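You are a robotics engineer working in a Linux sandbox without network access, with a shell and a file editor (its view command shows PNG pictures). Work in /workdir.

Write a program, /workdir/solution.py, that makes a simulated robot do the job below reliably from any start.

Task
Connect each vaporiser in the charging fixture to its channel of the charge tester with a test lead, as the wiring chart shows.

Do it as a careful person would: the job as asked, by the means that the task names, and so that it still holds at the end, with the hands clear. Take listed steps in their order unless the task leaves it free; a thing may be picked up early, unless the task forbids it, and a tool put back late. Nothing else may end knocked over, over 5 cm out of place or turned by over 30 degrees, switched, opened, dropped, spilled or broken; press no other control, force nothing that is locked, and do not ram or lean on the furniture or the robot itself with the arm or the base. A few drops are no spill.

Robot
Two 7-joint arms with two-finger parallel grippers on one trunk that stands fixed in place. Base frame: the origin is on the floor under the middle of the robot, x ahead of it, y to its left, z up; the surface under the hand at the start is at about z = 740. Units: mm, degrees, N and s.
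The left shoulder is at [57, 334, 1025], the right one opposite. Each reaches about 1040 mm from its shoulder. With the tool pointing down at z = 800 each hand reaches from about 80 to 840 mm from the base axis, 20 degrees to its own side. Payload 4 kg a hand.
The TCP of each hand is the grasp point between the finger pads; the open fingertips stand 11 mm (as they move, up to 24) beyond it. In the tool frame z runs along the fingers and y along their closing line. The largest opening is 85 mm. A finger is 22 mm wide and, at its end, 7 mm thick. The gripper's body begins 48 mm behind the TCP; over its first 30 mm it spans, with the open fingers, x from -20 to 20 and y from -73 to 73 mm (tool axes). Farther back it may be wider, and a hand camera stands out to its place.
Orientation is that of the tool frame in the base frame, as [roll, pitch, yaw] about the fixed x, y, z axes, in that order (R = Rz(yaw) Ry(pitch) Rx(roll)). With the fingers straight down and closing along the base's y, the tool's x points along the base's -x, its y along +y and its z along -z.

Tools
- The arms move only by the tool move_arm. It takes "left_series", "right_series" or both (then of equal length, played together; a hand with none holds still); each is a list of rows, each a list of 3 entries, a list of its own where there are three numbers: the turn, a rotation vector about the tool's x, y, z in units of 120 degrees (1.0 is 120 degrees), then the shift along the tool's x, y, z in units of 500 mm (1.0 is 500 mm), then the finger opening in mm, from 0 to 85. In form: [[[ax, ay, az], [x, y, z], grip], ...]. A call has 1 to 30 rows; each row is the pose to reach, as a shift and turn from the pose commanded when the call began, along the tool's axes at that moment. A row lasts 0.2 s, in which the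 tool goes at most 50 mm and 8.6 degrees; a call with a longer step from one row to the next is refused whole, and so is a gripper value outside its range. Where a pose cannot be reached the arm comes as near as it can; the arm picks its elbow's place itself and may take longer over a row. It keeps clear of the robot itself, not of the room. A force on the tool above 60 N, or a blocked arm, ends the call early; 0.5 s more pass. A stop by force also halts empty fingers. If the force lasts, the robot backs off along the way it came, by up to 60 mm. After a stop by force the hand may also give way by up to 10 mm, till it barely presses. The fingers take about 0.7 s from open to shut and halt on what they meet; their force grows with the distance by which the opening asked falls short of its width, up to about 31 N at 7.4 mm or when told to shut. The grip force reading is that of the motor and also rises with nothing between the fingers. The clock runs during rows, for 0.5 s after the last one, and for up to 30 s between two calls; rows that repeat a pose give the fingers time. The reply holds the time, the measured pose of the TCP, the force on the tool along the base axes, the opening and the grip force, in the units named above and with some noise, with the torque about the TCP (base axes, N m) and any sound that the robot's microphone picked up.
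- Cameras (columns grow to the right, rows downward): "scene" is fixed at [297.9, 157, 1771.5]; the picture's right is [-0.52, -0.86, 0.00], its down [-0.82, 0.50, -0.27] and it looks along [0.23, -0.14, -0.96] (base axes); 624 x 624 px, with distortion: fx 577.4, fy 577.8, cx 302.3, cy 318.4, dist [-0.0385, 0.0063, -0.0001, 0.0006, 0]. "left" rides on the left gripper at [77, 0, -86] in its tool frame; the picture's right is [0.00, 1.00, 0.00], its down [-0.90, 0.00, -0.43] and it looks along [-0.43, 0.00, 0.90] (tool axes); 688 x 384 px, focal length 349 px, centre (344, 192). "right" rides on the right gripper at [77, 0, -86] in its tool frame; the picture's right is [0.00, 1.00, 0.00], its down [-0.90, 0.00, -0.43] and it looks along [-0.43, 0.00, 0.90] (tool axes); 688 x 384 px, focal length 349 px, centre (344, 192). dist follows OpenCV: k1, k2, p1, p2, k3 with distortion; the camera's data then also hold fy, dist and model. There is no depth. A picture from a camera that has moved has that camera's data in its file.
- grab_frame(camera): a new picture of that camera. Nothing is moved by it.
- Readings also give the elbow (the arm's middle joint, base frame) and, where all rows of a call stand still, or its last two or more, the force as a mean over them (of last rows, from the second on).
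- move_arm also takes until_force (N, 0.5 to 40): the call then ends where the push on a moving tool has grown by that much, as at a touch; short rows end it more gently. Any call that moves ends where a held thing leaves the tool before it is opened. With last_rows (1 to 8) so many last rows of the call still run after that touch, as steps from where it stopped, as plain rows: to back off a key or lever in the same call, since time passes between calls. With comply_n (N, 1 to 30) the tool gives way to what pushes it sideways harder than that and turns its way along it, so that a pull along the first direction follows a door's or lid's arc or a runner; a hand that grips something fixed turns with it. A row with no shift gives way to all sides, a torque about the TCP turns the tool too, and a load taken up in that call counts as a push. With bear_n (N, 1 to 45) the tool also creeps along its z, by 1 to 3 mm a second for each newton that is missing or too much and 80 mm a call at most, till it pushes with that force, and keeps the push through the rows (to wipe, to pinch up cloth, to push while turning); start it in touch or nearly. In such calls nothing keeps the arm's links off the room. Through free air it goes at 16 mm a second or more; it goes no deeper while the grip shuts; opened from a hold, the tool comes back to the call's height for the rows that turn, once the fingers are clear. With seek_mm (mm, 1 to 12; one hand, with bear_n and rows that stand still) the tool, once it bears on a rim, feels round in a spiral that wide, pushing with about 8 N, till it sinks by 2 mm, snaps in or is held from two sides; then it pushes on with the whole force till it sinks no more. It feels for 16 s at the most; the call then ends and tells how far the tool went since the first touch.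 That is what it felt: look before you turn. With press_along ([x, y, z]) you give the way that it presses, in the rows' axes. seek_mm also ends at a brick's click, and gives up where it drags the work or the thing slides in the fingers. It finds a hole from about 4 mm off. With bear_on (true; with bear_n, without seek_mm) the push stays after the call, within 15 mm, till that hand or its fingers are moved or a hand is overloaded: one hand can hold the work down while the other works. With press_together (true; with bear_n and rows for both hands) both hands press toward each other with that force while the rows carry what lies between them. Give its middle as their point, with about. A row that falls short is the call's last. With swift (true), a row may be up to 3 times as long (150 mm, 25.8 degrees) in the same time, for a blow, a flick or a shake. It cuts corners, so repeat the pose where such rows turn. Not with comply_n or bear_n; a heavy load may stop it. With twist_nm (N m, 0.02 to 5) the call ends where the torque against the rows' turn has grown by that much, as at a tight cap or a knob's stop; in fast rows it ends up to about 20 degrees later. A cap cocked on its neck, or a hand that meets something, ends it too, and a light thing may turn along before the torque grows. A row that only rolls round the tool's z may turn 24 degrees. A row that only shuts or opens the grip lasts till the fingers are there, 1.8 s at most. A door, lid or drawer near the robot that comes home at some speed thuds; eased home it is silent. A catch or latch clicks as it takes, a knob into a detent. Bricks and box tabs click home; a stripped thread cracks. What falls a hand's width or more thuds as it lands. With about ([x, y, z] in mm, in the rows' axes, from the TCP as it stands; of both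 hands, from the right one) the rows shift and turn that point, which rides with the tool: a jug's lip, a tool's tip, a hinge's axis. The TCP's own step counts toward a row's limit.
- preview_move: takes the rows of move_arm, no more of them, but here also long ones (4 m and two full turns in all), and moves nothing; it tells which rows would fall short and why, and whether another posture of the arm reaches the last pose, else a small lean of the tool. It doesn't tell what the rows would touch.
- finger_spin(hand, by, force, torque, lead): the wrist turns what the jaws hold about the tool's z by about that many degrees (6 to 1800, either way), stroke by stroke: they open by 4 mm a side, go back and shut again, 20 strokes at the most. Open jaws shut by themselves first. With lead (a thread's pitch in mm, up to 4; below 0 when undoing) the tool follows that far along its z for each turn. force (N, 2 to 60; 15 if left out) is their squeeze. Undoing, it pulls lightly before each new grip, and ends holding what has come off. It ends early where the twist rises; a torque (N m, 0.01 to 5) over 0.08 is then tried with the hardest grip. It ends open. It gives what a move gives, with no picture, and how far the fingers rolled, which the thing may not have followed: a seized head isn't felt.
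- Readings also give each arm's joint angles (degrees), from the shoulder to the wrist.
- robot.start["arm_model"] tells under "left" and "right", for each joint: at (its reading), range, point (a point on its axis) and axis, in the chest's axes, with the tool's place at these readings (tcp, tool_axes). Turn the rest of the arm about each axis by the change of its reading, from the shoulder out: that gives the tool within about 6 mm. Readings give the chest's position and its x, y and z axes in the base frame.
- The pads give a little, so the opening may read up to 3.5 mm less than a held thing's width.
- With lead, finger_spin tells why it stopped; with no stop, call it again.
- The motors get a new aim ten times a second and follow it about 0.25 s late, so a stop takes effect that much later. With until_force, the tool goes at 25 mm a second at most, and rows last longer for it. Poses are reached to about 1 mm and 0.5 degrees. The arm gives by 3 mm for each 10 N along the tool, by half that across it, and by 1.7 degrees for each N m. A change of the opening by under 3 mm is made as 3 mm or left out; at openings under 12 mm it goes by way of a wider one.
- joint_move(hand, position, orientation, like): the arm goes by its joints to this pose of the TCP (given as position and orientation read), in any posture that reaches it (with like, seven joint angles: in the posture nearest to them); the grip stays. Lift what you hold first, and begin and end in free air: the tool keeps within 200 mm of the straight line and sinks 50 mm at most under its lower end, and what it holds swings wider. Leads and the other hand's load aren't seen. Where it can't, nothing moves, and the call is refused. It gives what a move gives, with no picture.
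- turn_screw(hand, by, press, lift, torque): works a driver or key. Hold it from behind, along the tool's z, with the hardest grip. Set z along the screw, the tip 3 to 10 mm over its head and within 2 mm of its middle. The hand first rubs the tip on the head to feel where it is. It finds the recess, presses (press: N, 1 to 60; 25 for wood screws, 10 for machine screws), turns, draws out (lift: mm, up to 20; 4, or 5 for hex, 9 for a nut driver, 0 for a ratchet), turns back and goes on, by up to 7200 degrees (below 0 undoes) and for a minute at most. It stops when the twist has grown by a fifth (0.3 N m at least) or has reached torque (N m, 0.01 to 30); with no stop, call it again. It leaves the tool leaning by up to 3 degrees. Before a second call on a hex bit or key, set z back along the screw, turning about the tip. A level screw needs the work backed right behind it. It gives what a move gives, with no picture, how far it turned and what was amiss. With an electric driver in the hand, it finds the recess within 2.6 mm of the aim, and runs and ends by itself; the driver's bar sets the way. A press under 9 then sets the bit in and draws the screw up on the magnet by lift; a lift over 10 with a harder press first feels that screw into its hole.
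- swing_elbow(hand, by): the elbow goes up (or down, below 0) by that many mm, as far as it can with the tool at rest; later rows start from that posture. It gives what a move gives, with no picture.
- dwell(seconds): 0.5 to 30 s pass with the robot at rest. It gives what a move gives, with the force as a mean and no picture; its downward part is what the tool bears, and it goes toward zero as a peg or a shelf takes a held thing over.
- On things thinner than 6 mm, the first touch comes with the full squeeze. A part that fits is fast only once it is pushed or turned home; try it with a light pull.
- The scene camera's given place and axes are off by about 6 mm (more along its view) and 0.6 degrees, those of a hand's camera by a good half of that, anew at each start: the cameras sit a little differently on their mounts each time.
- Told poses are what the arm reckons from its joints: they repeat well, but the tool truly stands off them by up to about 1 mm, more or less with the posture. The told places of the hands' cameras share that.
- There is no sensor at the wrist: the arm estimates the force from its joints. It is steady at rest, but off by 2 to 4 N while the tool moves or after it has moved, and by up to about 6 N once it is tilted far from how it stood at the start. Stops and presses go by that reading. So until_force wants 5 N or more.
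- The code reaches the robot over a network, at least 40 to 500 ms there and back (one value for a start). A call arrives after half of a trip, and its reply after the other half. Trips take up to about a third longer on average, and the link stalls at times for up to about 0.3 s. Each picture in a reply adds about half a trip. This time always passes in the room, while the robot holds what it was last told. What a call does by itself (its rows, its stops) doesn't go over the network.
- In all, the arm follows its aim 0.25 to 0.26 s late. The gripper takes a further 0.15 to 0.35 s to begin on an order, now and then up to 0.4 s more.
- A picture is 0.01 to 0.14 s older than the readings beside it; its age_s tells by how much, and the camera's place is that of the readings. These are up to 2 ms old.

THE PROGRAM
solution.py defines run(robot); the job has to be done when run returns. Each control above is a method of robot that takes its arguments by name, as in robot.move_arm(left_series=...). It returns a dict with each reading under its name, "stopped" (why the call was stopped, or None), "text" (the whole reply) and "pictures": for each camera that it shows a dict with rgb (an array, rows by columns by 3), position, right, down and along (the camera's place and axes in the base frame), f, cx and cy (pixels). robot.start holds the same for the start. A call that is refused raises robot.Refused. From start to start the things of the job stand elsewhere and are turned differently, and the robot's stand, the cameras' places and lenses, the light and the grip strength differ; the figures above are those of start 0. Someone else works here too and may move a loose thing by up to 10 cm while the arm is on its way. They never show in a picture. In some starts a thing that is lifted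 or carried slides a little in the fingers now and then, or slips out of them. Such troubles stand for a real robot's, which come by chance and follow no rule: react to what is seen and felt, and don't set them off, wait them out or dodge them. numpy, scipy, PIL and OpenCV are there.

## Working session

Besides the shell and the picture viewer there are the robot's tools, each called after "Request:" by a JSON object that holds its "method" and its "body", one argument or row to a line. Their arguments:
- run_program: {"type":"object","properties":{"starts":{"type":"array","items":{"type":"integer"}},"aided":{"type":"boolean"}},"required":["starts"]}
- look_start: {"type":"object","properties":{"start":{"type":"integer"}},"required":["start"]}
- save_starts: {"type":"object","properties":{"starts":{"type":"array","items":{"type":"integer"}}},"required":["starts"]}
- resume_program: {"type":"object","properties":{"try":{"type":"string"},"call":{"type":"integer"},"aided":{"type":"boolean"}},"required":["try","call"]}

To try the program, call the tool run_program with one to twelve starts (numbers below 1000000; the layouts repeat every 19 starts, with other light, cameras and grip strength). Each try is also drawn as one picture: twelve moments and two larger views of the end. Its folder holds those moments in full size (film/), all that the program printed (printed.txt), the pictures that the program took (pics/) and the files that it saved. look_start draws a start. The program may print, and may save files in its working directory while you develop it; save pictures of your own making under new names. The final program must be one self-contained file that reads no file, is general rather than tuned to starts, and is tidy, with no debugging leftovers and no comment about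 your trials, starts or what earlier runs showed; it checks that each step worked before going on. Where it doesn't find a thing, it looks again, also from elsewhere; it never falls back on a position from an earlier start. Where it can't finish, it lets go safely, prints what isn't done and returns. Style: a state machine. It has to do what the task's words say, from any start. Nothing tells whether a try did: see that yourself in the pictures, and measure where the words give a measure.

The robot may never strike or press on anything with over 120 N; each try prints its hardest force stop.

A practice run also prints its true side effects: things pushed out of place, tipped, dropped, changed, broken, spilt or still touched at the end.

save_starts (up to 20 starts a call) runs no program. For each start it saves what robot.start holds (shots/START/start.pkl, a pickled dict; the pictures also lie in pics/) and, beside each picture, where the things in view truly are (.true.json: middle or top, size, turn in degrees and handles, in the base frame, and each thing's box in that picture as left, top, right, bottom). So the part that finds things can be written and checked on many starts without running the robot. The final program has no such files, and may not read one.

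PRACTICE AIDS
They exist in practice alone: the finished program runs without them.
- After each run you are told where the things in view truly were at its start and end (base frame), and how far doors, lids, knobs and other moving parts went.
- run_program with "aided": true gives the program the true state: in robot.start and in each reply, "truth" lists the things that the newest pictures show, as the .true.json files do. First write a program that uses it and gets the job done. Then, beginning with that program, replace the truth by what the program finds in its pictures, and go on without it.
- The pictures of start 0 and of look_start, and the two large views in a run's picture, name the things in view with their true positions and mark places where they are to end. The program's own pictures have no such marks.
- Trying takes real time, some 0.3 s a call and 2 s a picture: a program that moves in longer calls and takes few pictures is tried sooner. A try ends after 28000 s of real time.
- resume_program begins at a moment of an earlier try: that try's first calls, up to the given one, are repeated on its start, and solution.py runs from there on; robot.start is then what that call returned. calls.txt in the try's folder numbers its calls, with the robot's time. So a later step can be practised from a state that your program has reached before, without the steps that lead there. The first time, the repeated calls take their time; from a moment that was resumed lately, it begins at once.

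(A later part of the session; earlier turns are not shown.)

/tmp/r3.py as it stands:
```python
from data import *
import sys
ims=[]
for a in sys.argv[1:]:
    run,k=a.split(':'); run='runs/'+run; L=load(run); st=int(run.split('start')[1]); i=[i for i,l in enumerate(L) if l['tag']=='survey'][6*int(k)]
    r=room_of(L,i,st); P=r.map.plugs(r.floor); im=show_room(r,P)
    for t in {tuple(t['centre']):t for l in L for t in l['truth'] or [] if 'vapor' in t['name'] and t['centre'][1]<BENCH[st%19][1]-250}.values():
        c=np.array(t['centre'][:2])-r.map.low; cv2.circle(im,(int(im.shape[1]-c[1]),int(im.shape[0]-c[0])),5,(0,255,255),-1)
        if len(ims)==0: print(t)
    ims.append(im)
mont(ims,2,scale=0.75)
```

View /workdir/v/a.png

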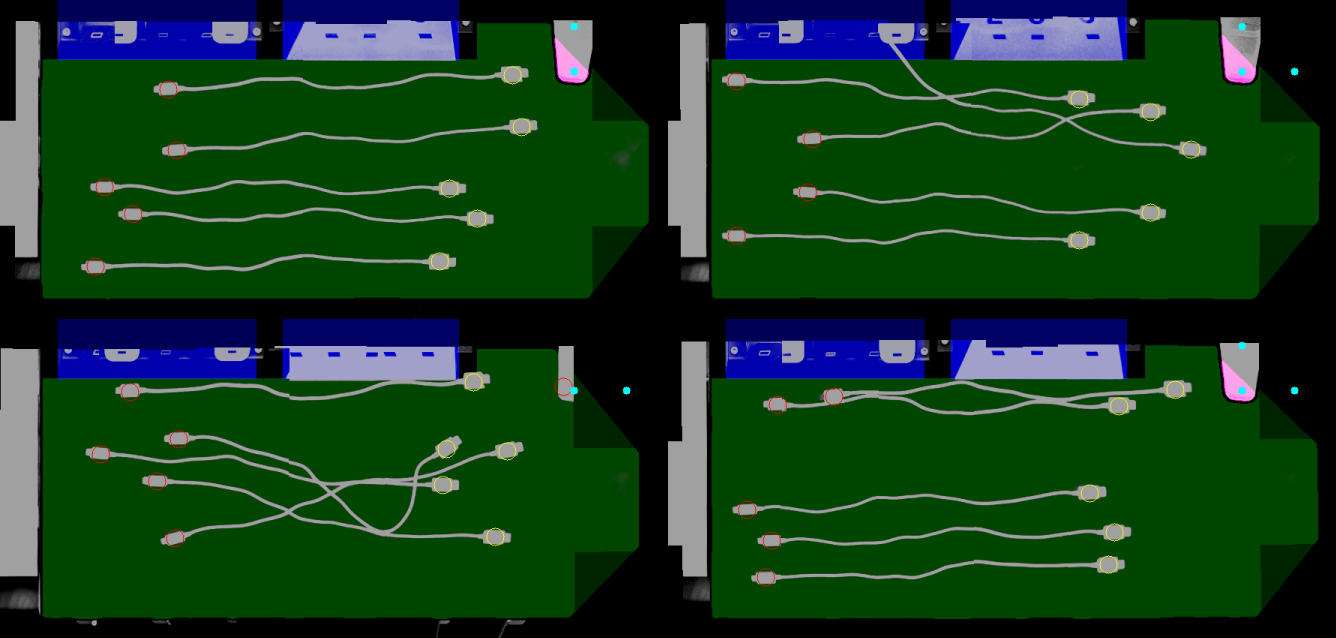

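Request:
{"method": "run_program", "body": {
  "starts": [45,42,56,52,50,44,39,40,55,46],
  "aided": true
}}

```text
start 45: the program ran to its end; ended at 377 s after 287 calls; force stops 0; side effects: none; picture: runs/021_start45/film.png
truly, at the start (base frame, mm): test lead middle [481.0, 17.0, 742.0]; small plug middle [520.0, 240.0, 744.0], turned -2.0 degrees; large plug middle [447.0, -211.0, 744.0], turned 170.0 degrees; test lead middle [503.0, -4.0, 743.0]; small plug middle [445.0, 217.0, 744.0], turned 16.0 degrees; large plug middle [562.0, -227.0, 744.0], turned -167.0 degrees; test lead middle [627.0, -18.0, 743.0]; small plug middle [646.0, 209.0, 746.0], turned -6.0 degrees; large plug middle [617.0, -249.0, 744.0], turned 177.0 degrees; test lead middle [537.0, 89.0, 743.0]; small plug middle [557.0, 316.0, 744.0], turned -5.0 degrees; large plug middle [517.0, -141.0, 745.0], turned 174.0 degrees; test lead middle [643.0, 47.0, 743.0]; small plug middle [632.0, 275.0, 744.0], turned 3.0 degrees; large plug middle [654.0, -183.0, 744.0], turned -177.0 degrees; pink vaporiser middle [642.0, -315.0, 795.0], turned -96.0 degrees
truly, at the end (base frame, mm): test lead middle [540.0, 172.0, 760.0]; small plug middle [644.0, 288.0, 780.0], turned -90.0 degrees; test lead middle [557.0, 74.0, 759.0]; small plug middle [644.0, 240.0, 780.0], turned -89.0 degrees; large plug middle [644.0, -87.0, 780.0], turned -90.0 degrees; test lead middle [548.0, 45.0, 760.0]; small plug middle [644.0, 144.0, 780.0], turned -91.0 degrees; large plug middle [644.0, -45.0, 780.0], turned -89.0 degrees; test lead middle [565.0, 166.0, 761.0]; small plug middle [644.0, 336.0, 780.0], turned -90.0 degrees; large plug middle [644.0, -2.0, 780.0],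 turned -90.0 degrees; test lead middle [557.0, 33.0, 758.0]; small plug middle [644.0, 192.0, 780.0], turned -90.0 degrees; large plug middle [644.0, -129.0, 780.0], turned -90.0 degrees; pink vaporiser middle [642.0, -315.0, 795.0], turned -96.0 degrees; orange vaporiser middle [642.0, -385.0, 795.0], turned -91.0 degrees

start 42: the program ran to its end; ended at 382 s after 278 calls; force stops 0; side effects: none; picture: runs/021_start42/film.png
truly, at the start (base frame, mm): test lead middle [352.0, -7.0, 742.0]; small plug middle [343.0, 221.0, 744.0], turned 2.0 degrees; large plug middle [361.0, -238.0, 744.0], turned -178.0 degrees; test lead middle [397.0, -16.0, 742.0]; small plug middle [392.0, 213.0, 744.0], turned 2.0 degrees; large plug middle [404.0, -246.0, 744.0], turned -178.0 degrees; test lead middle [443.0, 17.0, 742.0]; small plug middle [433.0, 246.0, 744.0], turned 3.0 degrees; large plug middle [456.0, -213.0, 744.0], turned -177.0 degrees; test lead middle [590.0, -98.0, 742.0]; small plug middle [583.0, 130.0, 746.0], turned 7.0 degrees; large plug middle [592.0, -328.0, 744.0], turned -177.0 degrees; test lead middle [572.0, -23.0, 742.0]; small plug middle [571.0, 205.0, 744.0], turned 1.0 degrees; large plug middle [570.0, -253.0, 744.0], turned 179.0 degrees; pink vaporiser middle [592.0, -415.0, 795.0], turned -96.0 degrees
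truly, at the end (base frame, mm): test lead middle [512.0, 69.0, 766.0]; small plug middle [594.0, 236.0, 780.0], turned -90.0 degrees; large plug middle [594.0, -103.0, 780.0], turned -90.0 degrees; test lead middle [491.0, 65.0, 757.0]; small plug middle [594.0, 188.0, 780.0], turned -90.0 degrees; large plug middle [594.0, -61.0, 780.0], turned -90.0 degrees; test lead middle [510.0, -22.0, 763.0]; small plug middle [594.0, 140.0, 780.0], turned -90.0 degrees; large plug middle [594.0, -187.0, 780.0], turned -90.0 degrees; test lead middle [482.0, -52.0, 755.0]; small plug middle [594.0, 44.0, 780.0], turned -90.0 degrees; large plug middle [594.0, -145.0, 780.0], turned -90.0 degrees; test lead middle [508.0, -68.0, 756.0]; small plug middle [594.0, 92.0, 780.0], turned -90.0 degrees; large plug middle [594.0, -229.0, 780.0], turned -90.0 degrees; pink vaporiser middle [592.0, -415.0, 795.0], turned -96.0 degrees

start 56: the program ran to its end; ended at 529 s after 376 calls; force stops 0; side effects: none; picture: runs/021_start56/film.png
truly, at the start (base frame, mm): test lead middle [420.0, 30.0, 742.0]; small plug middle [422.0, 259.0, 744.0], turned -1.0 degrees; large plug middle [417.0, -200.0, 744.0], turned 179.0 degrees; test lead middle [586.0, -124.0, 749.0]; small plug middle [667.0, 76.0, 794.0], turned -33.0 degrees; large plug middle [538.0, -348.0, 744.0], turned 173.0 degrees; test lead middle [466.0, -64.0, 742.0]; small plug middle [480.0, 164.0, 744.0], turned -3.0 degrees; large plug middle [454.0, -295.0, 744.0], turned 177.0 degrees; test lead middle [566.0, -68.0, 743.0]; small plug middle [551.0, 158.0, 744.0], turned 4.0 degrees; large plug middle [589.0, -294.0, 744.0], turned 179.0 degrees; test lead middle [617.0, 30.0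, 742.0]; small plug middle [629.0, 259.0, 744.0], turned -2.0 degrees; large plug middle [606.0, -200.0, 744.0], turned 178.0 degrees; pink vaporiser middle [642.0, -415.0, 795.0], turned -96.0 degrees
truly, at the end (base frame, mm): test lead middle [420.0, 30.0, 742.0]; small plug middle [422.0, 259.0, 744.0], turned -1.0 degrees; large plug middle [417.0, -200.0, 744.0], turned 179.0 degrees; test lead middle [504.0, -174.0, 746.0]; small plug middle [551.0, -24.0, 747.0], turned 129.0 degrees; large plug middle [555.0, -339.0, 749.0], turned -7.0 degrees; test lead middle [466.0, -64.0, 742.0]; small plug middle [480.0, 164.0, 744.0], turned -3.0 degrees; large plug middle [454.0, -295.0, 744.0], turned 177.0 degrees; test lead middle [515.0, -74.0, 743.0]; small plug middle [555.0, 142.0, 744.0], turned -17.0 degrees; large plug middle [598.0, -245.0, 747.0], turned -113.0 degrees; test lead middle [545.0, 21.0, 744.0]; small plug middle [525.0, 194.0, 747.0], turned 16.0 degrees; large plug middle [538.0, -174.0, 745.0], turned -141.0 degrees; pink vaporiser middle [642.0, -415.0, 795.0], turned -96.0 degrees

start 52: the program ran to its end; ended at 747 s after 550 calls; force stops 0; side effects: none; picture: runs/021_start52/film.png
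truly, at the start (base frame, mm): test lead middle [432.0, -42.0, 743.0]; small plug middle [389.0, 181.0, 744.0], turned 11.0 degrees; large plug middle [472.0, -268.0, 744.0], turned -170.0 degrees; test lead middle [424.0, 46.0, 742.0]; small plug middle [461.0, 271.0, 744.0], turned -9.0 degrees; large plug middle [387.0, -181.0, 744.0], turned 171.0 degrees; test lead middle [585.0, -13.0, 742.0]; small plug middle [613.0, 214.0, 744.0], turned -7.0 degrees; large plug middle [559.0, -243.0, 744.0], turned 173.0 degrees; test lead middle [534.0, 39.0, 742.0]; small plug middle [551.0, 267.0, 744.0], turned -4.0 degrees; large plug middle [517.0, -192.0, 744.0], turned 176.0 degrees; test lead middle [626.0, 66.0, 742.0]; small plug middle [629.0, 294.0, 744.0], turned -1.0 degrees; large plug middle [621.0, -165.0, 744.0], turned 179.0 degrees; pink vaporiser middle [642.0, -365.0, 795.0], turned -96.0 degrees
truly, at the end (base frame, mm): test lead middle [561.0, 26.0, 757.0]; small plug middle [643.0, 190.0, 779.0], turned -91.0 degrees; large plug middle [644.0, -136.0, 780.0], turned -90.0 degrees; test lead middle [497.0, 53.0, 748.0]; small plug middle [548.0, 232.0, 752.0], turned -77.0 degrees; large plug middle [493.0, -174.0, 745.0], turned 177.0 degrees; test lead middle [562.0, -18.0, 754.0]; small plug middle [644.0, 142.0, 780.0], turned -90.0 degrees; large plug middle [644.0, -179.0, 780.0], turned -90.0 degrees; test lead middle [512.0, 74.0, 743.0]; small plug middle [535.0, 295.0, 745.0], turned -31.0 degrees; large plug middle [537.0, -145.0, 752.0], turned -140.0 degrees; test lead middle [536.0, -16.0, 756.0]; small plug middle [644.0, 94.0, 780.0], turned -90.0 degrees; large plug middle [644.0, -95.0, 780.0], turned -90.0 degrees; wiring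 chart middle [858.0, -81.0, 873.0], turned -97.0 degrees

start 50: the program ran to its end; ended at 391 s after 254 calls; force stops 0; side effects: none; picture: runs/021_start50/film.png
truly, at the start (base frame, mm): test lead middle [400.0, -73.0, 742.0]; small plug middle [378.0, 154.0, 744.0], turned 5.0 degrees; large plug middle [422.0, -303.0, 744.0], turned -175.0 degrees; test lead middle [520.0, -120.0, 742.0]; small plug middle [519.0, 109.0, 744.0], turned 1.0 degrees; large plug middle [524.0, -350.0, 744.0], turned -179.0 degrees; test lead middle [413.0, 14.0, 742.0]; small plug middle [381.0, 241.0, 744.0], turned 10.0 degrees; large plug middle [445.0, -215.0, 744.0], turned -172.0 degrees; test lead middle [484.0, -26.0, 742.0]; small plug middle [479.0, 203.0, 744.0], turned 1.0 degrees; large plug middle [489.0, -257.0, 744.0], turned -179.0 degrees; test lead middle [573.0, -48.0, 742.0]; small plug middle [583.0, 181.0, 744.0], turned -3.0 degrees; large plug middle [562.0, -278.0, 744.0], turned 177.0 degrees; pink vaporiser middle [592.0, -415.0, 795.0], turned -96.0 degrees
truly, at the end (base frame, mm): test lead middle [512.0, 68.0, 769.0]; small plug middle [594.0, 236.0, 780.0], turned -90.0 degrees; large plug middle [594.0, -103.0, 780.0], turned -90.0 degrees; test lead middle [513.0, -67.0, 765.0]; small plug middle [594.0, 92.0, 780.0], turned -89.0 degrees; large plug middle [594.0, -229.0, 780.0], turned -90.0 degrees; test lead middle [491.0, 63.0, 758.0]; small plug middle [594.0, 188.0, 780.0], turned -90.0 degrees; large plug middle [594.0, -61.0, 780.0], turned -90.0 degrees; test lead middle [514.0, -31.0, 757.0]; small plug middle [594.0, 140.0, 780.0], turned -90.0 degrees; large plug middle [594.0, -187.0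, 780.0], turned -90.0 degrees; test lead middle [489.0, -37.0, 757.0]; small plug middle [594.0, 44.0, 780.0], turned -90.0 degrees; large plug middle [594.0, -145.0, 780.0], turned -90.0 degrees; pink vaporiser middle [592.0, -415.0, 795.0], turned -96.0 degrees

start 44: the program ran to its end; ended at 334 s after 236 calls; force stops 0; side effects: none; picture: runs/021_start44/film.png
truly, at the start (base frame, mm): test lead middle [330.0, 94.0, 742.0]; small plug middle [329.0, 323.0, 744.0], turned 0.0 degrees; large plug middle [331.0, -137.0, 744.0], turned -180.0 degrees; test lead middle [395.0, 131.0, 742.0]; small plug middle [401.0, 360.0, 744.0], turned -1.0 degrees; large plug middle [391.0, -100.0, 744.0], turned 179.0 degrees; test lead middle [478.0, 85.0, 742.0]; small plug middle [475.0, 313.0, 744.0], turned 1.0 degrees; large plug middle [481.0, -146.0, 744.0], turned -179.0 degrees; test lead middle [540.0, 74.0, 742.0]; small plug middle [513.0, 302.0, 744.0], turned 7.0 degrees; large plug middle [568.0, -155.0, 744.0], turned -169.0 degrees; test lead middle [567.0, 146.0, 742.0]; small plug middle [563.0, 375.0, 744.0], turned 1.0 degrees; large plug middle [576.0, -85.0, 744.0], turned -174.0 degrees; pink vaporiser middle [592.0, -265.0, 795.0], turned -96.0 degrees
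truly, at the end (base frame, mm): test lead middle [512.0, 219.0, 767.0]; small plug middle [594.0, 386.0, 780.0], turned -89.0 degrees; large plug middle [594.0, 47.0, 780.0], turned -90.0 degrees; test lead middle [491.0, 216.0, 757.0]; small plug middle [594.0, 338.0, 780.0], turned -90.0 degrees; large plug middle [594.0, 89.0, 780.0], turned -90.0 degrees; test lead middle [511.0, 128.0, 757.0]; small plug middle [594.0, 290.0, 780.0], turned -90.0 degrees; large plug middle [594.0, -37.0, 780.0], turned -90.0 degrees; test lead middle [510.0, 83.0, 754.0]; small plug middle [594.0, 242.0, 780.0], turned -89.0 degrees; large plug middle [594.0, -79.0, 780.0], turned -90.0 degrees; test lead middle [486.0, 108.0, 760.0]; small plug middle [594.0, 194.0, 780.0], turned -90.0 degrees; large plug middle [594.0, 5.0, 780.0], turned -90.0 degrees; pink vaporiser middle [592.0, -265.0, 795.0], turned -96.0 degrees

start 39: the program ran to its end; ended at 345 s after 258 calls; force stops 0; side effects: none; picture: runs/021_start39/film.png
truly, at the start (base frame, mm): test lead middle [254.0, 26.0, 742.0]; small plug middle [273.0, 254.0, 744.0], turned -5.0 degrees; large plug middle [236.0, -204.0, 744.0], turned 175.0 degrees; test lead middle [340.0, -35.0, 742.0]; small plug middle [372.0, 191.0, 744.0], turned -5.0 degrees; large plug middle [310.0, -263.0, 744.0], turned 172.0 degrees; test lead middle [348.0, -53.0, 743.0]; small plug middle [324.0, 171.0, 744.0], turned -7.0 degrees; large plug middle [421.0, -271.0, 745.0], turned -166.0 degrees; test lead middle [413.0, 49.0, 743.0]; small plug middle [471.0, 270.0, 744.0], turned -12.0 degrees; large plug middle [346.0, -171.0, 745.0], turned 163.0 degrees; test lead middle [423.0, -47.0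, 742.0]; small plug middle [478.0, 176.0, 744.0], turned -14.0 degrees; large plug middle [369.0, -271.0, 744.0], turned 172.0 degrees; pink vaporiser middle [492.0, -365.0, 795.0], turned -96.0 degrees
truly, at the end (base frame, mm): test lead middle [413.0, 119.0, 765.0]; small plug middle [494.0, 286.0, 780.0], turned -89.0 degrees; large plug middle [494.0, -53.0, 780.0], turned -90.0 degrees; test lead middle [391.0, 116.0, 756.0]; small plug middle [494.0, 238.0, 780.0], turned -90.0 degrees; large plug middle [494.0, -11.0, 780.0], turned -90.0 degrees; test lead middle [409.0, -15.0, 756.0]; small plug middle [493.0, 142.0, 780.0], turned -89.0 degrees; large plug middle [494.0, -179.0, 780.0], turned -90.0 degrees; test lead middle [411.0, 26.0, 761.0]; small plug middle [494.0, 190.0, 780.0], turned -90.0 degrees; large plug middle [494.0, -137.0, 780.0], turned -90.0 degrees; test lead middle [415.0, -22.0, 756.0]; small plug middle [494.0, 94.0, 780.0], turned -90.0 degrees; large plug middle [494.0, -95.0, 780.0], turned -90.0 degrees; pink vaporiser middle [492.0, -365.0, 795.0], turned -96.0 degrees

start 40: the program ran to its end; ended at 339 s after 239 calls; force stops 0; side effects: none; picture: runs/021_start40/film.png
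truly, at the start (base frame, mm): test lead middle [308.0, -151.0, 742.0]; small plug middle [276.0, 76.0, 744.0], turned 8.0 degrees; large plug middle [341.0, -379.0, 744.0], turned -172.0 degrees; test lead middle [386.0, -156.0, 742.0]; small plug middle [341.0, 68.0, 744.0], turned 12.0 degrees; large plug middle [430.0, -382.0, 744.0], turned -169.0 degrees; test lead middle [366.0, -45.0, 743.0]; small plug middle [344.0, 176.0, 744.0], turned 16.0 degrees; large plug middle [383.0, -264.0, 744.0], turned -156.0 degrees; test lead middle [476.0, -119.0, 743.0]; small plug middle [485.0, 106.0, 744.0], turned 1.0 degrees; large plug middle [504.0, -342.0, 744.0], turned -163.0 degrees; test lead middle [475.0, -37.0, 742.0]; small plug middle [441.0, 187.0, 744.0], turned 2.0 degrees; large plug middle [508.0, -261.0, 744.0], turned -177.0 degrees; pink vaporiser middle [542.0, -465.0, 795.0], turned -96.0 degrees
truly, at the end (base frame, mm): test lead middle [463.0, 18.0, 765.0]; small plug middle [544.0, 186.0, 780.0], turned -90.0 degrees; large plug middle [544.0, -153.0, 780.0], turned -90.0 degrees; test lead middle [458.0, -67.0, 761.0]; small plug middle [544.0, 90.0, 780.0], turned -90.0 degrees; large plug middle [544.0, -237.0, 780.0], turned -90.0 degrees; test lead middle [452.0, -4.0, 757.0]; small plug middle [544.0, 138.0, 780.0], turned -90.0 degrees; large plug middle [544.0, -111.0, 780.0], turned -90.0 degrees; test lead middle [444.0, -119.0, 755.0]; small plug middle [544.0, -6.0, 780.0], turned -90.0 degrees; large plug middle [544.0, -195.0, 780.0], turned -90.0 degrees; test lead middle [456.0, -116.0, 759.0]; small plug middle [544.0, 42.0, 780.0], turned -89.0 degrees; large plug middle [544.0, -279.0, 780.0], turned -91.0 degrees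; pink vaporiser middle [542.0, -465.0, 795.0], turned -96.0 degrees

start 55: the program ran to its end; ended at 309 s after 223 calls; force stops 0; side effects: none; picture: runs/021_start55/film.png
truly, at the start (base frame, mm): test lead middle [299.0, 30.0, 742.0]; small plug middle [296.0, 259.0, 744.0], turned 1.0 degrees; large plug middle [302.0, -201.0, 744.0], turned -179.0 degrees; test lead middle [366.0, 112.0, 742.0]; small plug middle [367.0, 341.0, 744.0], turned 0.0 degrees; large plug middle [366.0, -119.0, 744.0], turned 180.0 degrees; test lead middle [407.0, 12.0, 742.0]; small plug middle [397.0, 241.0, 744.0], turned 3.0 degrees; large plug middle [418.0, -219.0, 744.0], turned -177.0 degrees; test lead middle [504.0, -26.0, 743.0]; small plug middle [457.0, 194.0, 744.0], turned 6.0 degrees; large plug middle [541.0, -252.0, 744.0], turned -170.0 degrees; test lead middle [481.0, 132.0, 742.0]; small plug middle [471.0, 359.0, 744.0], turned 3.0 degrees; large plug middle [494.0, -98.0, 744.0], turned -171.0 degrees; pink vaporiser middle [542.0, -315.0, 795.0], turned -96.0 degrees
truly, at the end (base frame, mm): test lead middle [462.0, 168.0, 766.0]; small plug middle [544.0, 336.0, 780.0], turned -90.0 degrees; large plug middle [544.0, -3.0, 780.0], turned -90.0 degrees; test lead middle [441.0, 165.0, 757.0]; small plug middle [544.0, 288.0, 780.0], turned -90.0 degrees; large plug middle [544.0, 39.0, 780.0], turned -90.0 degrees; test lead middle [460.0, 77.0, 765.0]; small plug middle [544.0, 240.0, 780.0], turned -90.0 degrees; large plug middle [544.0, -87.0, 780.0], turned -90.0 degrees; test lead middle [448.0, 25.0, 757.0]; small plug middle [544.0, 144.0, 780.0], turned -90.0 degrees; large plug middle [544.0, -45.0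, 780.0], turned -90.0 degrees; test lead middle [457.0, 33.0, 757.0]; small plug middle [544.0, 192.0, 780.0], turned -90.0 degrees; large plug middle [544.0, -129.0, 780.0], turned -90.0 degrees; pink vaporiser middle [542.0, -315.0, 795.0], turned -96.0 degrees

start 46: the program ran to its end; ended at 406 s after 253 calls; force stops 0; side effects: none; picture: runs/021_start46/film.png
truly, at the start (base frame, mm): test lead middle [451.0, 70.0, 742.0]; small plug middle [459.0, 296.0, 746.0], turned -7.0 degrees; large plug middle [448.0, -159.0, 744.0], turned 179.0 degrees; test lead middle [403.0, 103.0, 742.0]; small plug middle [399.0, 332.0, 744.0], turned 1.0 degrees; large plug middle [408.0, -128.0, 744.0], turned -179.0 degrees; test lead middle [533.0, 66.0, 742.0]; small plug middle [562.0, 293.0, 744.0], turned -7.0 degrees; large plug middle [506.0, -163.0, 744.0], turned 173.0 degrees; test lead middle [463.0, 141.0, 743.0]; small plug middle [468.0, 368.0, 744.0], turned -1.0 degrees; large plug middle [464.0, -89.0, 745.0], turned -177.0 degrees; test lead middle [567.0, 166.0, 742.0]; small plug middle [577.0, 395.0, 744.0], turned -3.0 degrees; large plug middle [554.0, -64.0, 744.0], turned 177.0 degrees; pink vaporiser middle [592.0, -265.0, 795.0], turned -96.0 degrees
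truly, at the end (base frame, mm): test lead middle [490.0, 217.0, 757.0]; small plug middle [594.0, 338.0, 780.0], turned -90.0 degrees; large plug middle [594.0, 89.0, 780.0], turned -90.0 degrees; test lead middle [512.0, 218.0, 765.0]; small plug middle [594.0, 386.0, 780.0], turned -90.0 degrees; large plug middle [594.0, 47.0, 780.0], turned -90.0 degrees; test lead middle [486.0, 109.0, 756.0]; small plug middle [594.0, 194.0, 780.0], turned -90.0 degrees; large plug middle [594.0, 5.0, 780.0], turned -90.0 degrees; test lead middle [510.0, 127.0, 764.0]; small plug middle [594.0, 290.0, 780.0], turned -90.0 degrees; large plug middle [594.0, -37.0, 780.0], turned -90.0 degrees; test lead middle [509.0, 81.0, 755.0]; small plug middle [594.0, 242.0, 780.0], turned -90.0 degrees; large plug middle [594.0, -79.0, 780.0], turned -90.0 degrees; pink vaporiser middle [592.0, -265.0, 795.0], turned -96.0 degrees
```

```bash
cd /workdir && cat > dev/sum.sh <<'E'
#!/bin/bash
for d in "$@"; do s=${d##*start}; echo "== $d (layout $((s%19)))"; grep -v "^    leads" $d/log.txt | grep -v "find_sockets -> read_wiring" | grep -v "pick -> lift" | grep -v "finish" | grep -v "lift -> tug" | grep -v "^real" | grep -v -E "choose -> pick \((True|False)_?,False_?,\[\([^)]*,[0-9]\),\([^)]*,[0-9]\)\]\)" | cut -c1-170; done
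E
chmod +x dev/sum.sh; dev/sum.sh runs/021_*
```

```text
== runs/021_start39 (layout 1)
[27] 31s make_room -> rake ([471.1,269.4,743.9],[469.7,242.1,766.3] y-12 t25 r0,45.0)
[44] 56s make_room -> rake ([477.1,174.5,743.9],[474.7,147.2,766.3] y-14 t25 r0,45.0)
[76] 103s tug -> carry 
[226] 295s choose -> pick (True_,False,[([273.7,247.6,765.5] y85 t10 r4,23.0,11),([235.9,-194.6,766.0] y-94 t10 r0,27.0,9)])
== runs/021_start40 (layout 2)
[27] 38s make_room -> rake ([507.3,-261.2,744.5],[509.7,-232.9,766.5] y4 t25 r0,60.0)
== runs/021_start42 (layout 4)
[27] 31s make_room -> rake ([570.5,-251.3,744.2],[574.6,-223.3,766.2] y0 t25 r0,40.0)
[42] 54s make_room -> rake ([571.2,204.5,743.7],[575.5,177.5,766.2] y0 t25 r0,40.0)
[59] 78s choose -> pick (True_,False_,[([591.8,-321.2,764.7] y-88 t0 r0,27.0,0)])
[70] 94s pick -> tow ([([591.4,-323.4,764.7] y-86 t0 r0,27.0,0.99)],[17.0])
    tow large stuck [583.6,130.2,743.7] [[313.6,-337.4,893.7],[518.6,17.6,743.7]]
    set_down large [561.0,-322.0,744.2] anchor [518.6,17.6,743.7]
[76] 112s tow -> clear_up 
== runs/021_start44 (layout 6)
[27] 34s make_room -> rake ([576.2,-84.5,744.6],[576.8,-56.2,766.6] y8 t25 r0,50.0)
== runs/021_start45 (layout 7)
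[27] 29s make_room -> rake ([632.2,275.0,743.7],[631.3,247.9,765.7] y3 t35 r0,50.0)
[43] 54s choose -> pick (True_,True,[([568.5,269.7,767.9] y108 t0 r0,23.0,9)])
[52] 67s pick -> tow ([([569.1,269.7,767.9] y109 t0 r0,23.0,0.91)],[12.8])
    tow small stuck [653.0,-174.2,744.2] [[343.3,268.1,894.2],[578.4,-67.7,744.2]]
    set_down small [581.0,283.0,743.7] anchor [578.4,-67.7,744.2]
[58] 85s tow -> clear_up 
[68] 91s choose -> pick (True_,False_,[([609.3,-232.9,764.7] y-74 t0 r0,27.0,0)])
[79] 106s pick -> tow ([([609.3,-234.0,764.7] y-74 t0 r0,27.0,0.97)],[17.2])
    tow large stuck [643.2,208.2,743.7] [[342.1,-221.9,893.7],[577.2,114.0,743.7]]
    set_down large [559.0,-272.0,744.2] anchor [577.2,114.0,743.7]
[85] 123s tow -> clear_up 
[149] 200s tug -> carry 
== runs/021_start46 (layout 8)
[27] 41s make_room -> rake ([554.3,-63.3,745.2],[560.1,-35.6,767.1] y-3 t25 r0,20.0)
[42] 65s make_room -> rake ([577.7,394.2,744.7],[581.1,367.1,767.1] y-2 t25 r0,50.0)
== runs/021_start50 (layout 12)
[27] 38s make_room -> rake ([561.3,-276.5,744.8],[567.1,-248.8,766.8] y-3 t25 r0,20.0)
[44] 65s make_room -> rake ([583.0,181.0,744.3],[581.3,154.1,766.3] y-3 t35 r0,55.0)
== runs/021_start52 (layout 14)
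[27] 34s make_room -> rake ([621.5,-163.7,744.4],[625.8,-135.7,766.3] y0 t25 r0,80.0)
[42] 60s make_room -> rake ([629.3,280.3,743.9],[631.7,253.0,766.3] y-4 t25 r0,45.0)
   [150] move_arm stopped: stopped in row 1 (right hand): the held thing left the tool; the commanded pose is now the heard: None
[150] 214s lift -> clear_up 
    set_down small [522.0,237.0,743.9] anchor [517.3,-188.7,771.4]
    push large 0 0 False plug-socket [-16.6,-0.5,-8.5] tilt -3.0 [1.8,-1.3,2.3]
[196] 275s insert -> gauge 
    gauge large ([-4.0,-0.0,20.1],0) -> [-0.4,0.0,12.9] -2.5 0
    push large 0 0 False plug-socket [-17.9,-0.2,-1.7] tilt -3.3 [-2.5,-0.8,-1.2]
    push large 2 0 False plug-socket [-16.8,0.7,2.1] tilt -3.1 [-0.5,-0.8,3.0]
    push large -2 0 False plug-socket [-17.5,0.3,-2.5] tilt -2.9 [-3.4,-2.4,4.0]
[220] 304s insert -> regrip 
[227] 317s regrip -> clear_up 
[227] 317s clear_up -> unplug 
   [236] move_arm stopped: None heard: pop
[237] 332s unplug -> clear_up 
    set_down small [557.0,235.0,743.9] anchor [543.3,-136.0,779.9]
    take failed [large] [[-0.3,-0.3,0.6],[-0.5,0.3,0.5]] widths [(23.0,27.4),(13.0,18.7),(22.7,27.4)]
[268] 371s pick -> clear_up ([([555.8,230.5,764.9] y85 t0 r0,23.0,0.8),([543.3,-195.2,764.8] y-30 t0 r0,27.0,0.62)],[22.7,27.4])
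    take failed [large] [[-0.2,0.5,-0.1],[0.5,-0.1,0.1]] widths [(23.0,26.6),(13.3,18.7),(22.7,27.4)]
[294] 403s pick -> clear_up ([([555.5,230.8,764.9] y84 t0 r0,23.0,0.8),([547.6,-196.5,764.8] y-30 t0 r0,27.0,0.66)],[22.7,27.4])
    take failed [large] [[-0.1,-0.2,-0.3],[-0.3,-0.1,-0.3]] widths [(23.0,27.4),(13.0,19.1),(22.7,27.7)]
[318] 433s pick -> clear_up ([([555.4,230.8,764.9] y84 t0 r0,23.0,0.79),([544.1,-193.4,764.8] y-26 t0 r0,27.0,0.61)],[22.7,27.7])
[411] 560s choose -> pick (True_,False,[([556.4,232.7,768.0] y88 t0 r0,23.0,9)])
[422] 575s pick -> tow ([([555.1,230.4,768.0] y83 t0 r0,23.0,0.71)],[13.3])
    tow small stuck [548.2,-192.7,744.4] [[470.1,250.4,894.4],[541.3,-153.3,744.4]]
   [423] move_arm stopped: None heard: pop
    set_down small [546.0,249.0,743.9] anchor [541.3,-153.3,744.4]
[428] 588s tow -> clear_up 
    DOUBT small [644.3,238.1,779.9]
    DOUBT small [644.3,190.1,779.9]
    DOUBT small [644.3,238.1,779.9]
    DOUBT small [644.3,190.1,779.9]
    take failed [small] [[0.0,0.3,-0.1]] widths [(22.0,85.3),(0.0,85.3),(22.0,85.3)]
[444] 608s inspect -> clear_up 
[444] 608s clear_up -> unplug 
   [454] move_arm stopped: None heard: pop
[455] 626s unplug -> clear_up 
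    set_down large [492.0,-186.0,744.4] anchor [544.3,238.0,779.9]
[472] 645s make_room -> rake ([606.7,194.3,743.9],[586.6,180.8,766.3] y-20 t25 r0,80.0)
    take failed [small] [[0.3,0.1,0.8],[-0.0,-0.1,0.7]] widths [(23.0,27.4),(15.1,16.9),(23.0,26.6)]
[506] 696s pick -> clear_up ([([542.0,230.4,764.9] y25 t0 r0,23.0,0.63),([493.4,-168.6,764.8] y-94 t0 r0,27.0,0.91)],[23.0,26.6])
[521] 713s pick -> clear_up ([([548.3,225.3,764.9] y46 t0 r0,23.0,0.63),([493.6,-167.8,764.8] y-94 t0 r0,27.0,0.9)],[50.0,50.0])
    take failed [small] [[0.9,0.1,-0.4],[-0.4,-0.9,-0.1]] widths [(22.7,27.4),(15.1,16.9),(23.8,26.6)]
[547] 743s pick -> clear_up ([([544.4,229.5,764.9] y30 t0 r0,23.0,0.63),([493.6,-168.3,764.8] y-93 t0 r0,27.0,0.9)],[23.8,26.6])
== runs/021_start55 (layout 17)
== runs/021_start56 (layout 18)
[27] 33s make_room -> rake ([605.0,-199.3,744.9],[610.0,-171.4,766.8] y-2 t25 r0,70.0)
[44] 58s make_room -> rake ([630.1,248.9,744.4],[632.2,221.6,766.8] y-4 t25 r0,50.0)
[61] 83s choose -> pick (False,False_,[([536.8,-342.5,765.3] y-90 t0 r0,27.0,0)])
[72] 100s pick -> tow ([([536.7,-342.0,765.3] y-89 t0 r0,27.0,0.96)],[16.9])
    tow large stuck [642.4,97.0,744.9] [[447.4,-438.6,894.9],[587.6,-53.4,744.9]]
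    set_down large [537.0,-346.0,744.9] anchor [587.6,-53.4,744.9]
[79] 118s tow -> clear_up 
[89] 127s choose -> pick (False,True,[([576.5,250.5,765.4] y82 t0 r0,23.0,0)])
[99] 143s pick -> tow ([([576.3,250.6,765.4] y84 t0 r0,23.0,0.94)],[13.0])
    tow small stuck [641.8,-190.4,744.4] [[349.3,227.3,894.4],[584.4,-108.5,744.4]]
    set_down small [577.0,255.0,744.4] anchor [584.4,-108.5,744.4]
[105] 161s tow -> clear_up 
[115] 168s choose -> pick (False,False_,[([592.8,-40.9,764.8] y47 t0 r-4,23.0,3)])
    take failed [small] [[0.3,-0.5,0.1]] widths [(22.7,85.3),(7.9,85.3),(22.7,85.3)]
[128] 188s pick -> clear_up ([([594.5,-40.4,765.4] y46 t0 r0,23.0,0.62)],[22.7])
[137] 195s choose -> pick (False,False_,[([594.4,-42.8,764.8] y45 t0 r-4,23.0,3)])
    take failed [small] [[0.1,-0.7,1.2]] widths [(23.0,85.3),(7.9,85.3),(22.7,85.3)]
[146] 212s pick -> clear_up ([([593.1,-38.7,764.8] y47 t0 r-4,23.0,0.62)],[22.7])
[155] 218s choose -> pick (False,False_,[([593.7,-41.2,764.8] y46 t0 r-4,23.0,3)])
    take failed [small] [[1.2,0.0,1.2]] widths [(23.0,85.3),(7.9,85.3),(22.7,85.3)]
[166] 237s pick -> clear_up ([([592.9,-37.4,764.8] y48 t0 r-4,23.0,0.62)],[22.7])
[175] 244s choose -> pick (False,False_,[([592.8,-39.7,764.8] y47 t0 r-4,23.0,3)])
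    take failed [small] [[-0.2,0.3,1.4]] widths [(23.0,85.3),(7.9,85.3),(22.7,85.3)]
[185] 260s pick -> clear_up ([([591.6,-37.0,764.8] y50 t0 r-4,23.0,0.61)],[22.7])
[194] 268s choose -> pick (False,False_,[([592.3,-38.6,764.8] y48 t0 r-4,23.0,3)])
    take failed [small] [[0.2,0.5,-0.1]] widths [(23.0,85.3),(7.9,85.3),(22.7,85.3)]
[207] 288s pick -> clear_up ([([592.1,-36.7,765.4] y50 t0 r0,23.0,0.62)],[22.7])
[216] 296s choose -> pick (False,False_,[([592.3,-39.1,765.4] y50 t0 r0,23.0,0)])
    take failed [small] [[0.0,-0.1,0.4]] widths [(23.0,85.3),(7.9,85.3),(22.7,85.3)]
[227] 315s pick -> clear_up ([([590.9,-35.9,765.4] y52 t0 r0,23.0,0.62)],[22.7])
   [251] move_arm stopped: None heard: thud
[251] 351s carry -> clear_up 
    set_down small [523.0,188.0,744.4] anchor [582.8,-154.1,845.4]
[267] 373s choose -> pick (False,False_,[([552.0,-36.1,765.4] y39 t0 r0,23.0,0)])
[278] 391s pick -> tow ([([550.9,-34.8,765.4] y40 t0 r0,23.0,0.87)],[13.3])
    tow small stuck [641.8,-476.5,744.4] [[494.2,74.1,894.4],[600.4,-321.9,744.4]]
    set_down small [557.0,-33.0,744.4] anchor [600.4,-321.9,744.4]
[285] 411s tow -> clear_up 
    take failed [small,large] [[0.1,0.0,-0.5],[0.2,-0.2,-0.0]] widths [(22.7,27.4),(14.4,18.4),(22.7,26.6)]
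[309] 442s pick -> clear_up ([([550.9,-25.6,765.4] y40 t0 r0,23.0,0.82),([545.6,-334.1,765.3] y-96 t0 r0,27.0,0.82)],[22.7,26.6])
    take failed [small,large] [[0.4,0.0,-0.3],[-0.1,-0.2,-0.0]] widths [(22.7,27.4),(14.8,8.6),(23.0,26.6)]
[332] 471s pick -> clear_up ([([550.8,-25.9,765.4] y41 t0 r0,23.0,0.85),([545.3,-333.9,765.3] y-97 t0 r0,27.0,0.8)],[23.0,26.6])
    take failed [small,large] [[0.5,0.7,-0.5],[0.3,0.0,0.7]] widths [(23.0,27.4),(14.8,9.4),(23.0,26.6)]
[353] 499s pick -> clear_up ([([550.8,-25.7,765.4] y39 t0 r0,23.0,0.83),([550.0,-337.0,765.3] y-97 t0 r0,27.0,0.79)],[23.0,26.6])
    take failed [large] [[1.1,-0.4,1.1],[-0.2,0.5,0.6]] widths [(23.8,27.4),(13.3,19.1),(23.0,27.7)]
[376] 529s pick -> clear_up ([([554.6,139.6,768.5] y81 t0 r0,23.0,0.85),([594.3,-244.2,765.3] y-23 t0 r0,27.0,0.82)],[23.8,27.7])
```

```bash
cd /workdir && grep "leads" runs/021_start56/log.txt | cut -c1-230 | head -6; ./py /tmp/r3.py 021_start56:1 021_start56:2 021_start56:3 021_start56:4 021_start56:10 021_start56:11 021_start56:12 021_start56:15 >/dev/null
```

```text
    leads [([(423,259,0.98),(417,-200,0.98)],True_),([(576,252,0.98),(533,-196,0.88)],True_),([(551,158,0.98),(566,-285,0.98)],True_),([(480,164,0.98),(453,-294,0.99)],True_),([(536,-346,0.98)],False)]
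    leads [([(423,259,0.99),(417,-199,0.98)],True_),([(480,164,0.98),(453,-293,0.99)],True_),([(552,158,0.98),(570,-287,0.95)],True_),([(576,252,0.99)],False),([(603,-45,0.98)],False)]
    leads [([(423,259,0.99),(417,-199,0.98)],True_),([(577,260,0.98),(530,-165,0.8)],True_),([(480,163,0.98),(453,-293,0.99)],True_),([(552,158,0.98),(566,-276,0.96)],True_),([(595,-40,0.82)],False)]
    leads [([(423,259,0.99),(417,-199,0.81)],True_),([(552,158,0.98),(566,-276,0.95)],True_),([(577,261,0.98),(530,-165,0.77)],True_),([(480,164,0.97),(453,-293,0.99)],True_),([(596,-42,0.79)],False)]
    leads [([(480,163,0.99),(453,-293,0.98)],True_),([(423,259,0.98),(417,-199,0.97)],True_),([(577,261,0.98),(530,-165,0.8)],True_),([(552,157,0.96),(566,-276,0.94)],True_),([(596,-40,0.78)],False)]
    leads [([(423,259,0.99),(416,-200,0.98)],True_),([(577,260,0.98),(530,-165,0.79)],True_),([(552,158,0.98),(566,-276,0.95)],True_),([(480,164,0.98),(453,-294,0.99)],True_),([(595,-39,0.81)],False)]
```

View /workdir/v/a.png

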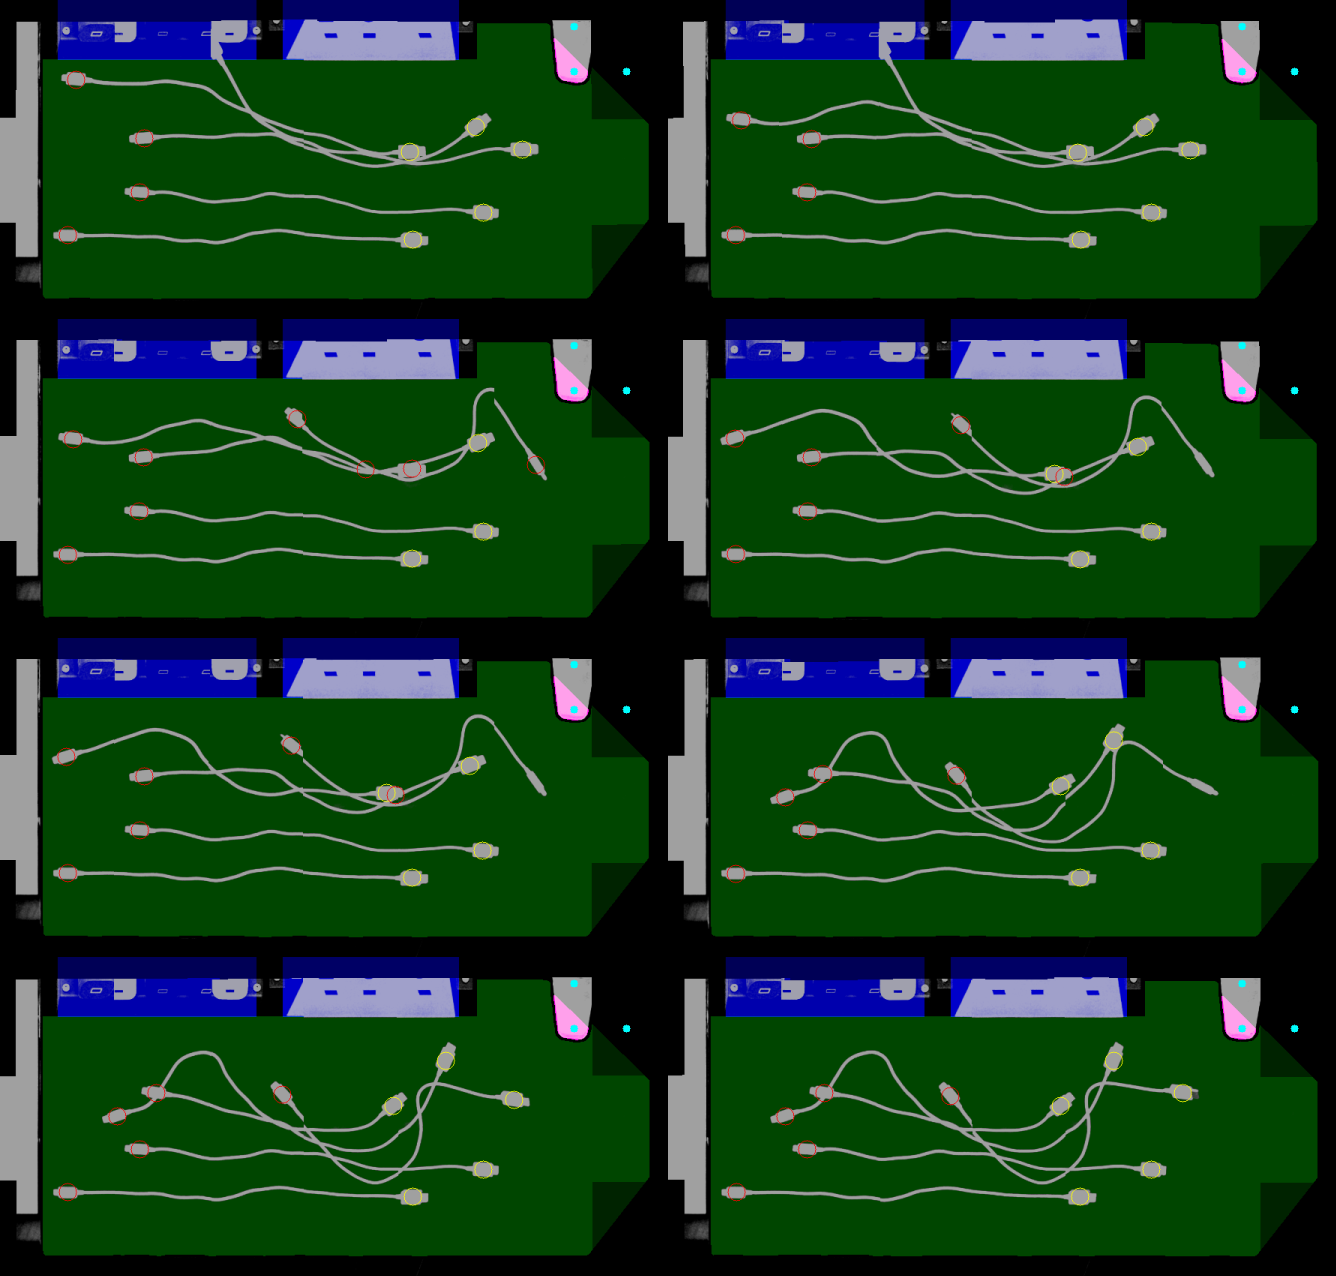

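```bash
cd /workdir && ./py /tmp/r3.py 021_start52:1 021_start52:2 021_start52:4 021_start52:5 021_start52:6 021_start52:7 021_start52:10 021_start52:11 >/dev/null; sed -n 8,32p runs/021_start52/log.txt | cut -c1-200
```

```text
[98] 142s choose -> pick (True_,False_,[([578.0,209.9,764.9] y107 t0 r0,23.0,0),([548.2,-230.5,764.8] y-72 t0 r0,27.0,0)])
[108] 157s pick -> lift ([([578.4,210.5,764.9] y107 t0 r0,23.0,0.93),([547.6,-229.6,764.8] y-71 t0 r0,27.0,0.94)],[13.0,17.3])
    leads [([(551,266,1.0),(517,-190,0.94)],True_),([(461,271,1.0),(387,-180,0.97)],True_),([(388,180,0.99),(472,-267,0.97)],True_)]
[136] 196s choose -> pick (True_,False_,[([551.6,264.7,764.9] y86 t0 r0,23.0,0),([517.5,-186.5,764.8] y-94 t0 r0,27.0,0)])
[148] 212s pick -> lift ([([551.3,264.4,764.9] y86 t0 r0,23.0,0.93),([517.3,-185.9,764.8] y-93 t0 r0,27.0,0.93)],[13.3,17.3])
   [150] move_arm stopped: stopped in row 1 (right hand): the held thing left the tool; the commanded pose is now the heard: None
[150] 214s lift -> clear_up 
    set_down small [522.0,237.0,743.9] anchor [517.3,-188.7,771.4]
    leads [([(461,270,1.0),(387,-180,0.98)],True_),([(521,245,0.99),(517,-190,0.94)],True_),([(389,180,0.99),(472,-267,0.97)],True_)]
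[169] 232s choose -> pick (True_,False_,[([522.0,243.3,764.9] y112 t0 r0,23.0,0),([517.8,-186.3,764.8] y-94 t0 r0,27.0,0)])
[179] 247s pick -> lift ([([521.9,244.0,764.9] y113 t0 r0,23.0,0.92),([517.5,-186.0,764.8] y-94 t0 r0,27.0,0.95)],[13.3,17.3])
    push large 0 0 False plug-socket [-16.6,-0.5,-8.5] tilt -3.0 [1.8,-1.3,2.3]
[196] 275s insert -> gauge 
    gauge large ([-4.0,-0.0,20.1],0) -> [-0.4,0.0,12.9] -2.5 0
    push large 0 0 False plug-socket [-17.9,-0.2,-1.7] tilt -3.3 [-2.5,-0.8,-1.2]
    push large 2 0 False plug-socket [-16.8,0.7,2.1] tilt -3.1 [-0.5,-0.8,3.0]
    push large -2 0 False plug-socket [-17.5,0.3,-2.5] tilt -2.9 [-3.4,-2.4,4.0]
[220] 304s insert -> regrip 
[227] 317s regrip -> clear_up 
[227] 317s clear_up -> unplug 
   [236] move_arm stopped: None heard: pop
[237] 332s unplug -> clear_up 
    set_down small [557.0,235.0,743.9] anchor [543.3,-136.0,779.9]
    leads [([(461,270,1.0),(387,-179,0.98)],True_),([(388,180,0.98),(472,-266,0.97)],True_),([(556,234,0.95),(546,-194,0.85)],True_)]
[254] 350s choose -> pick (True_,False_,[([556.8,232.3,764.9] y89 t0 r0,23.0,0),([542.8,-193.2,764.8] y-27 t0 r0,27.0,0)])
```

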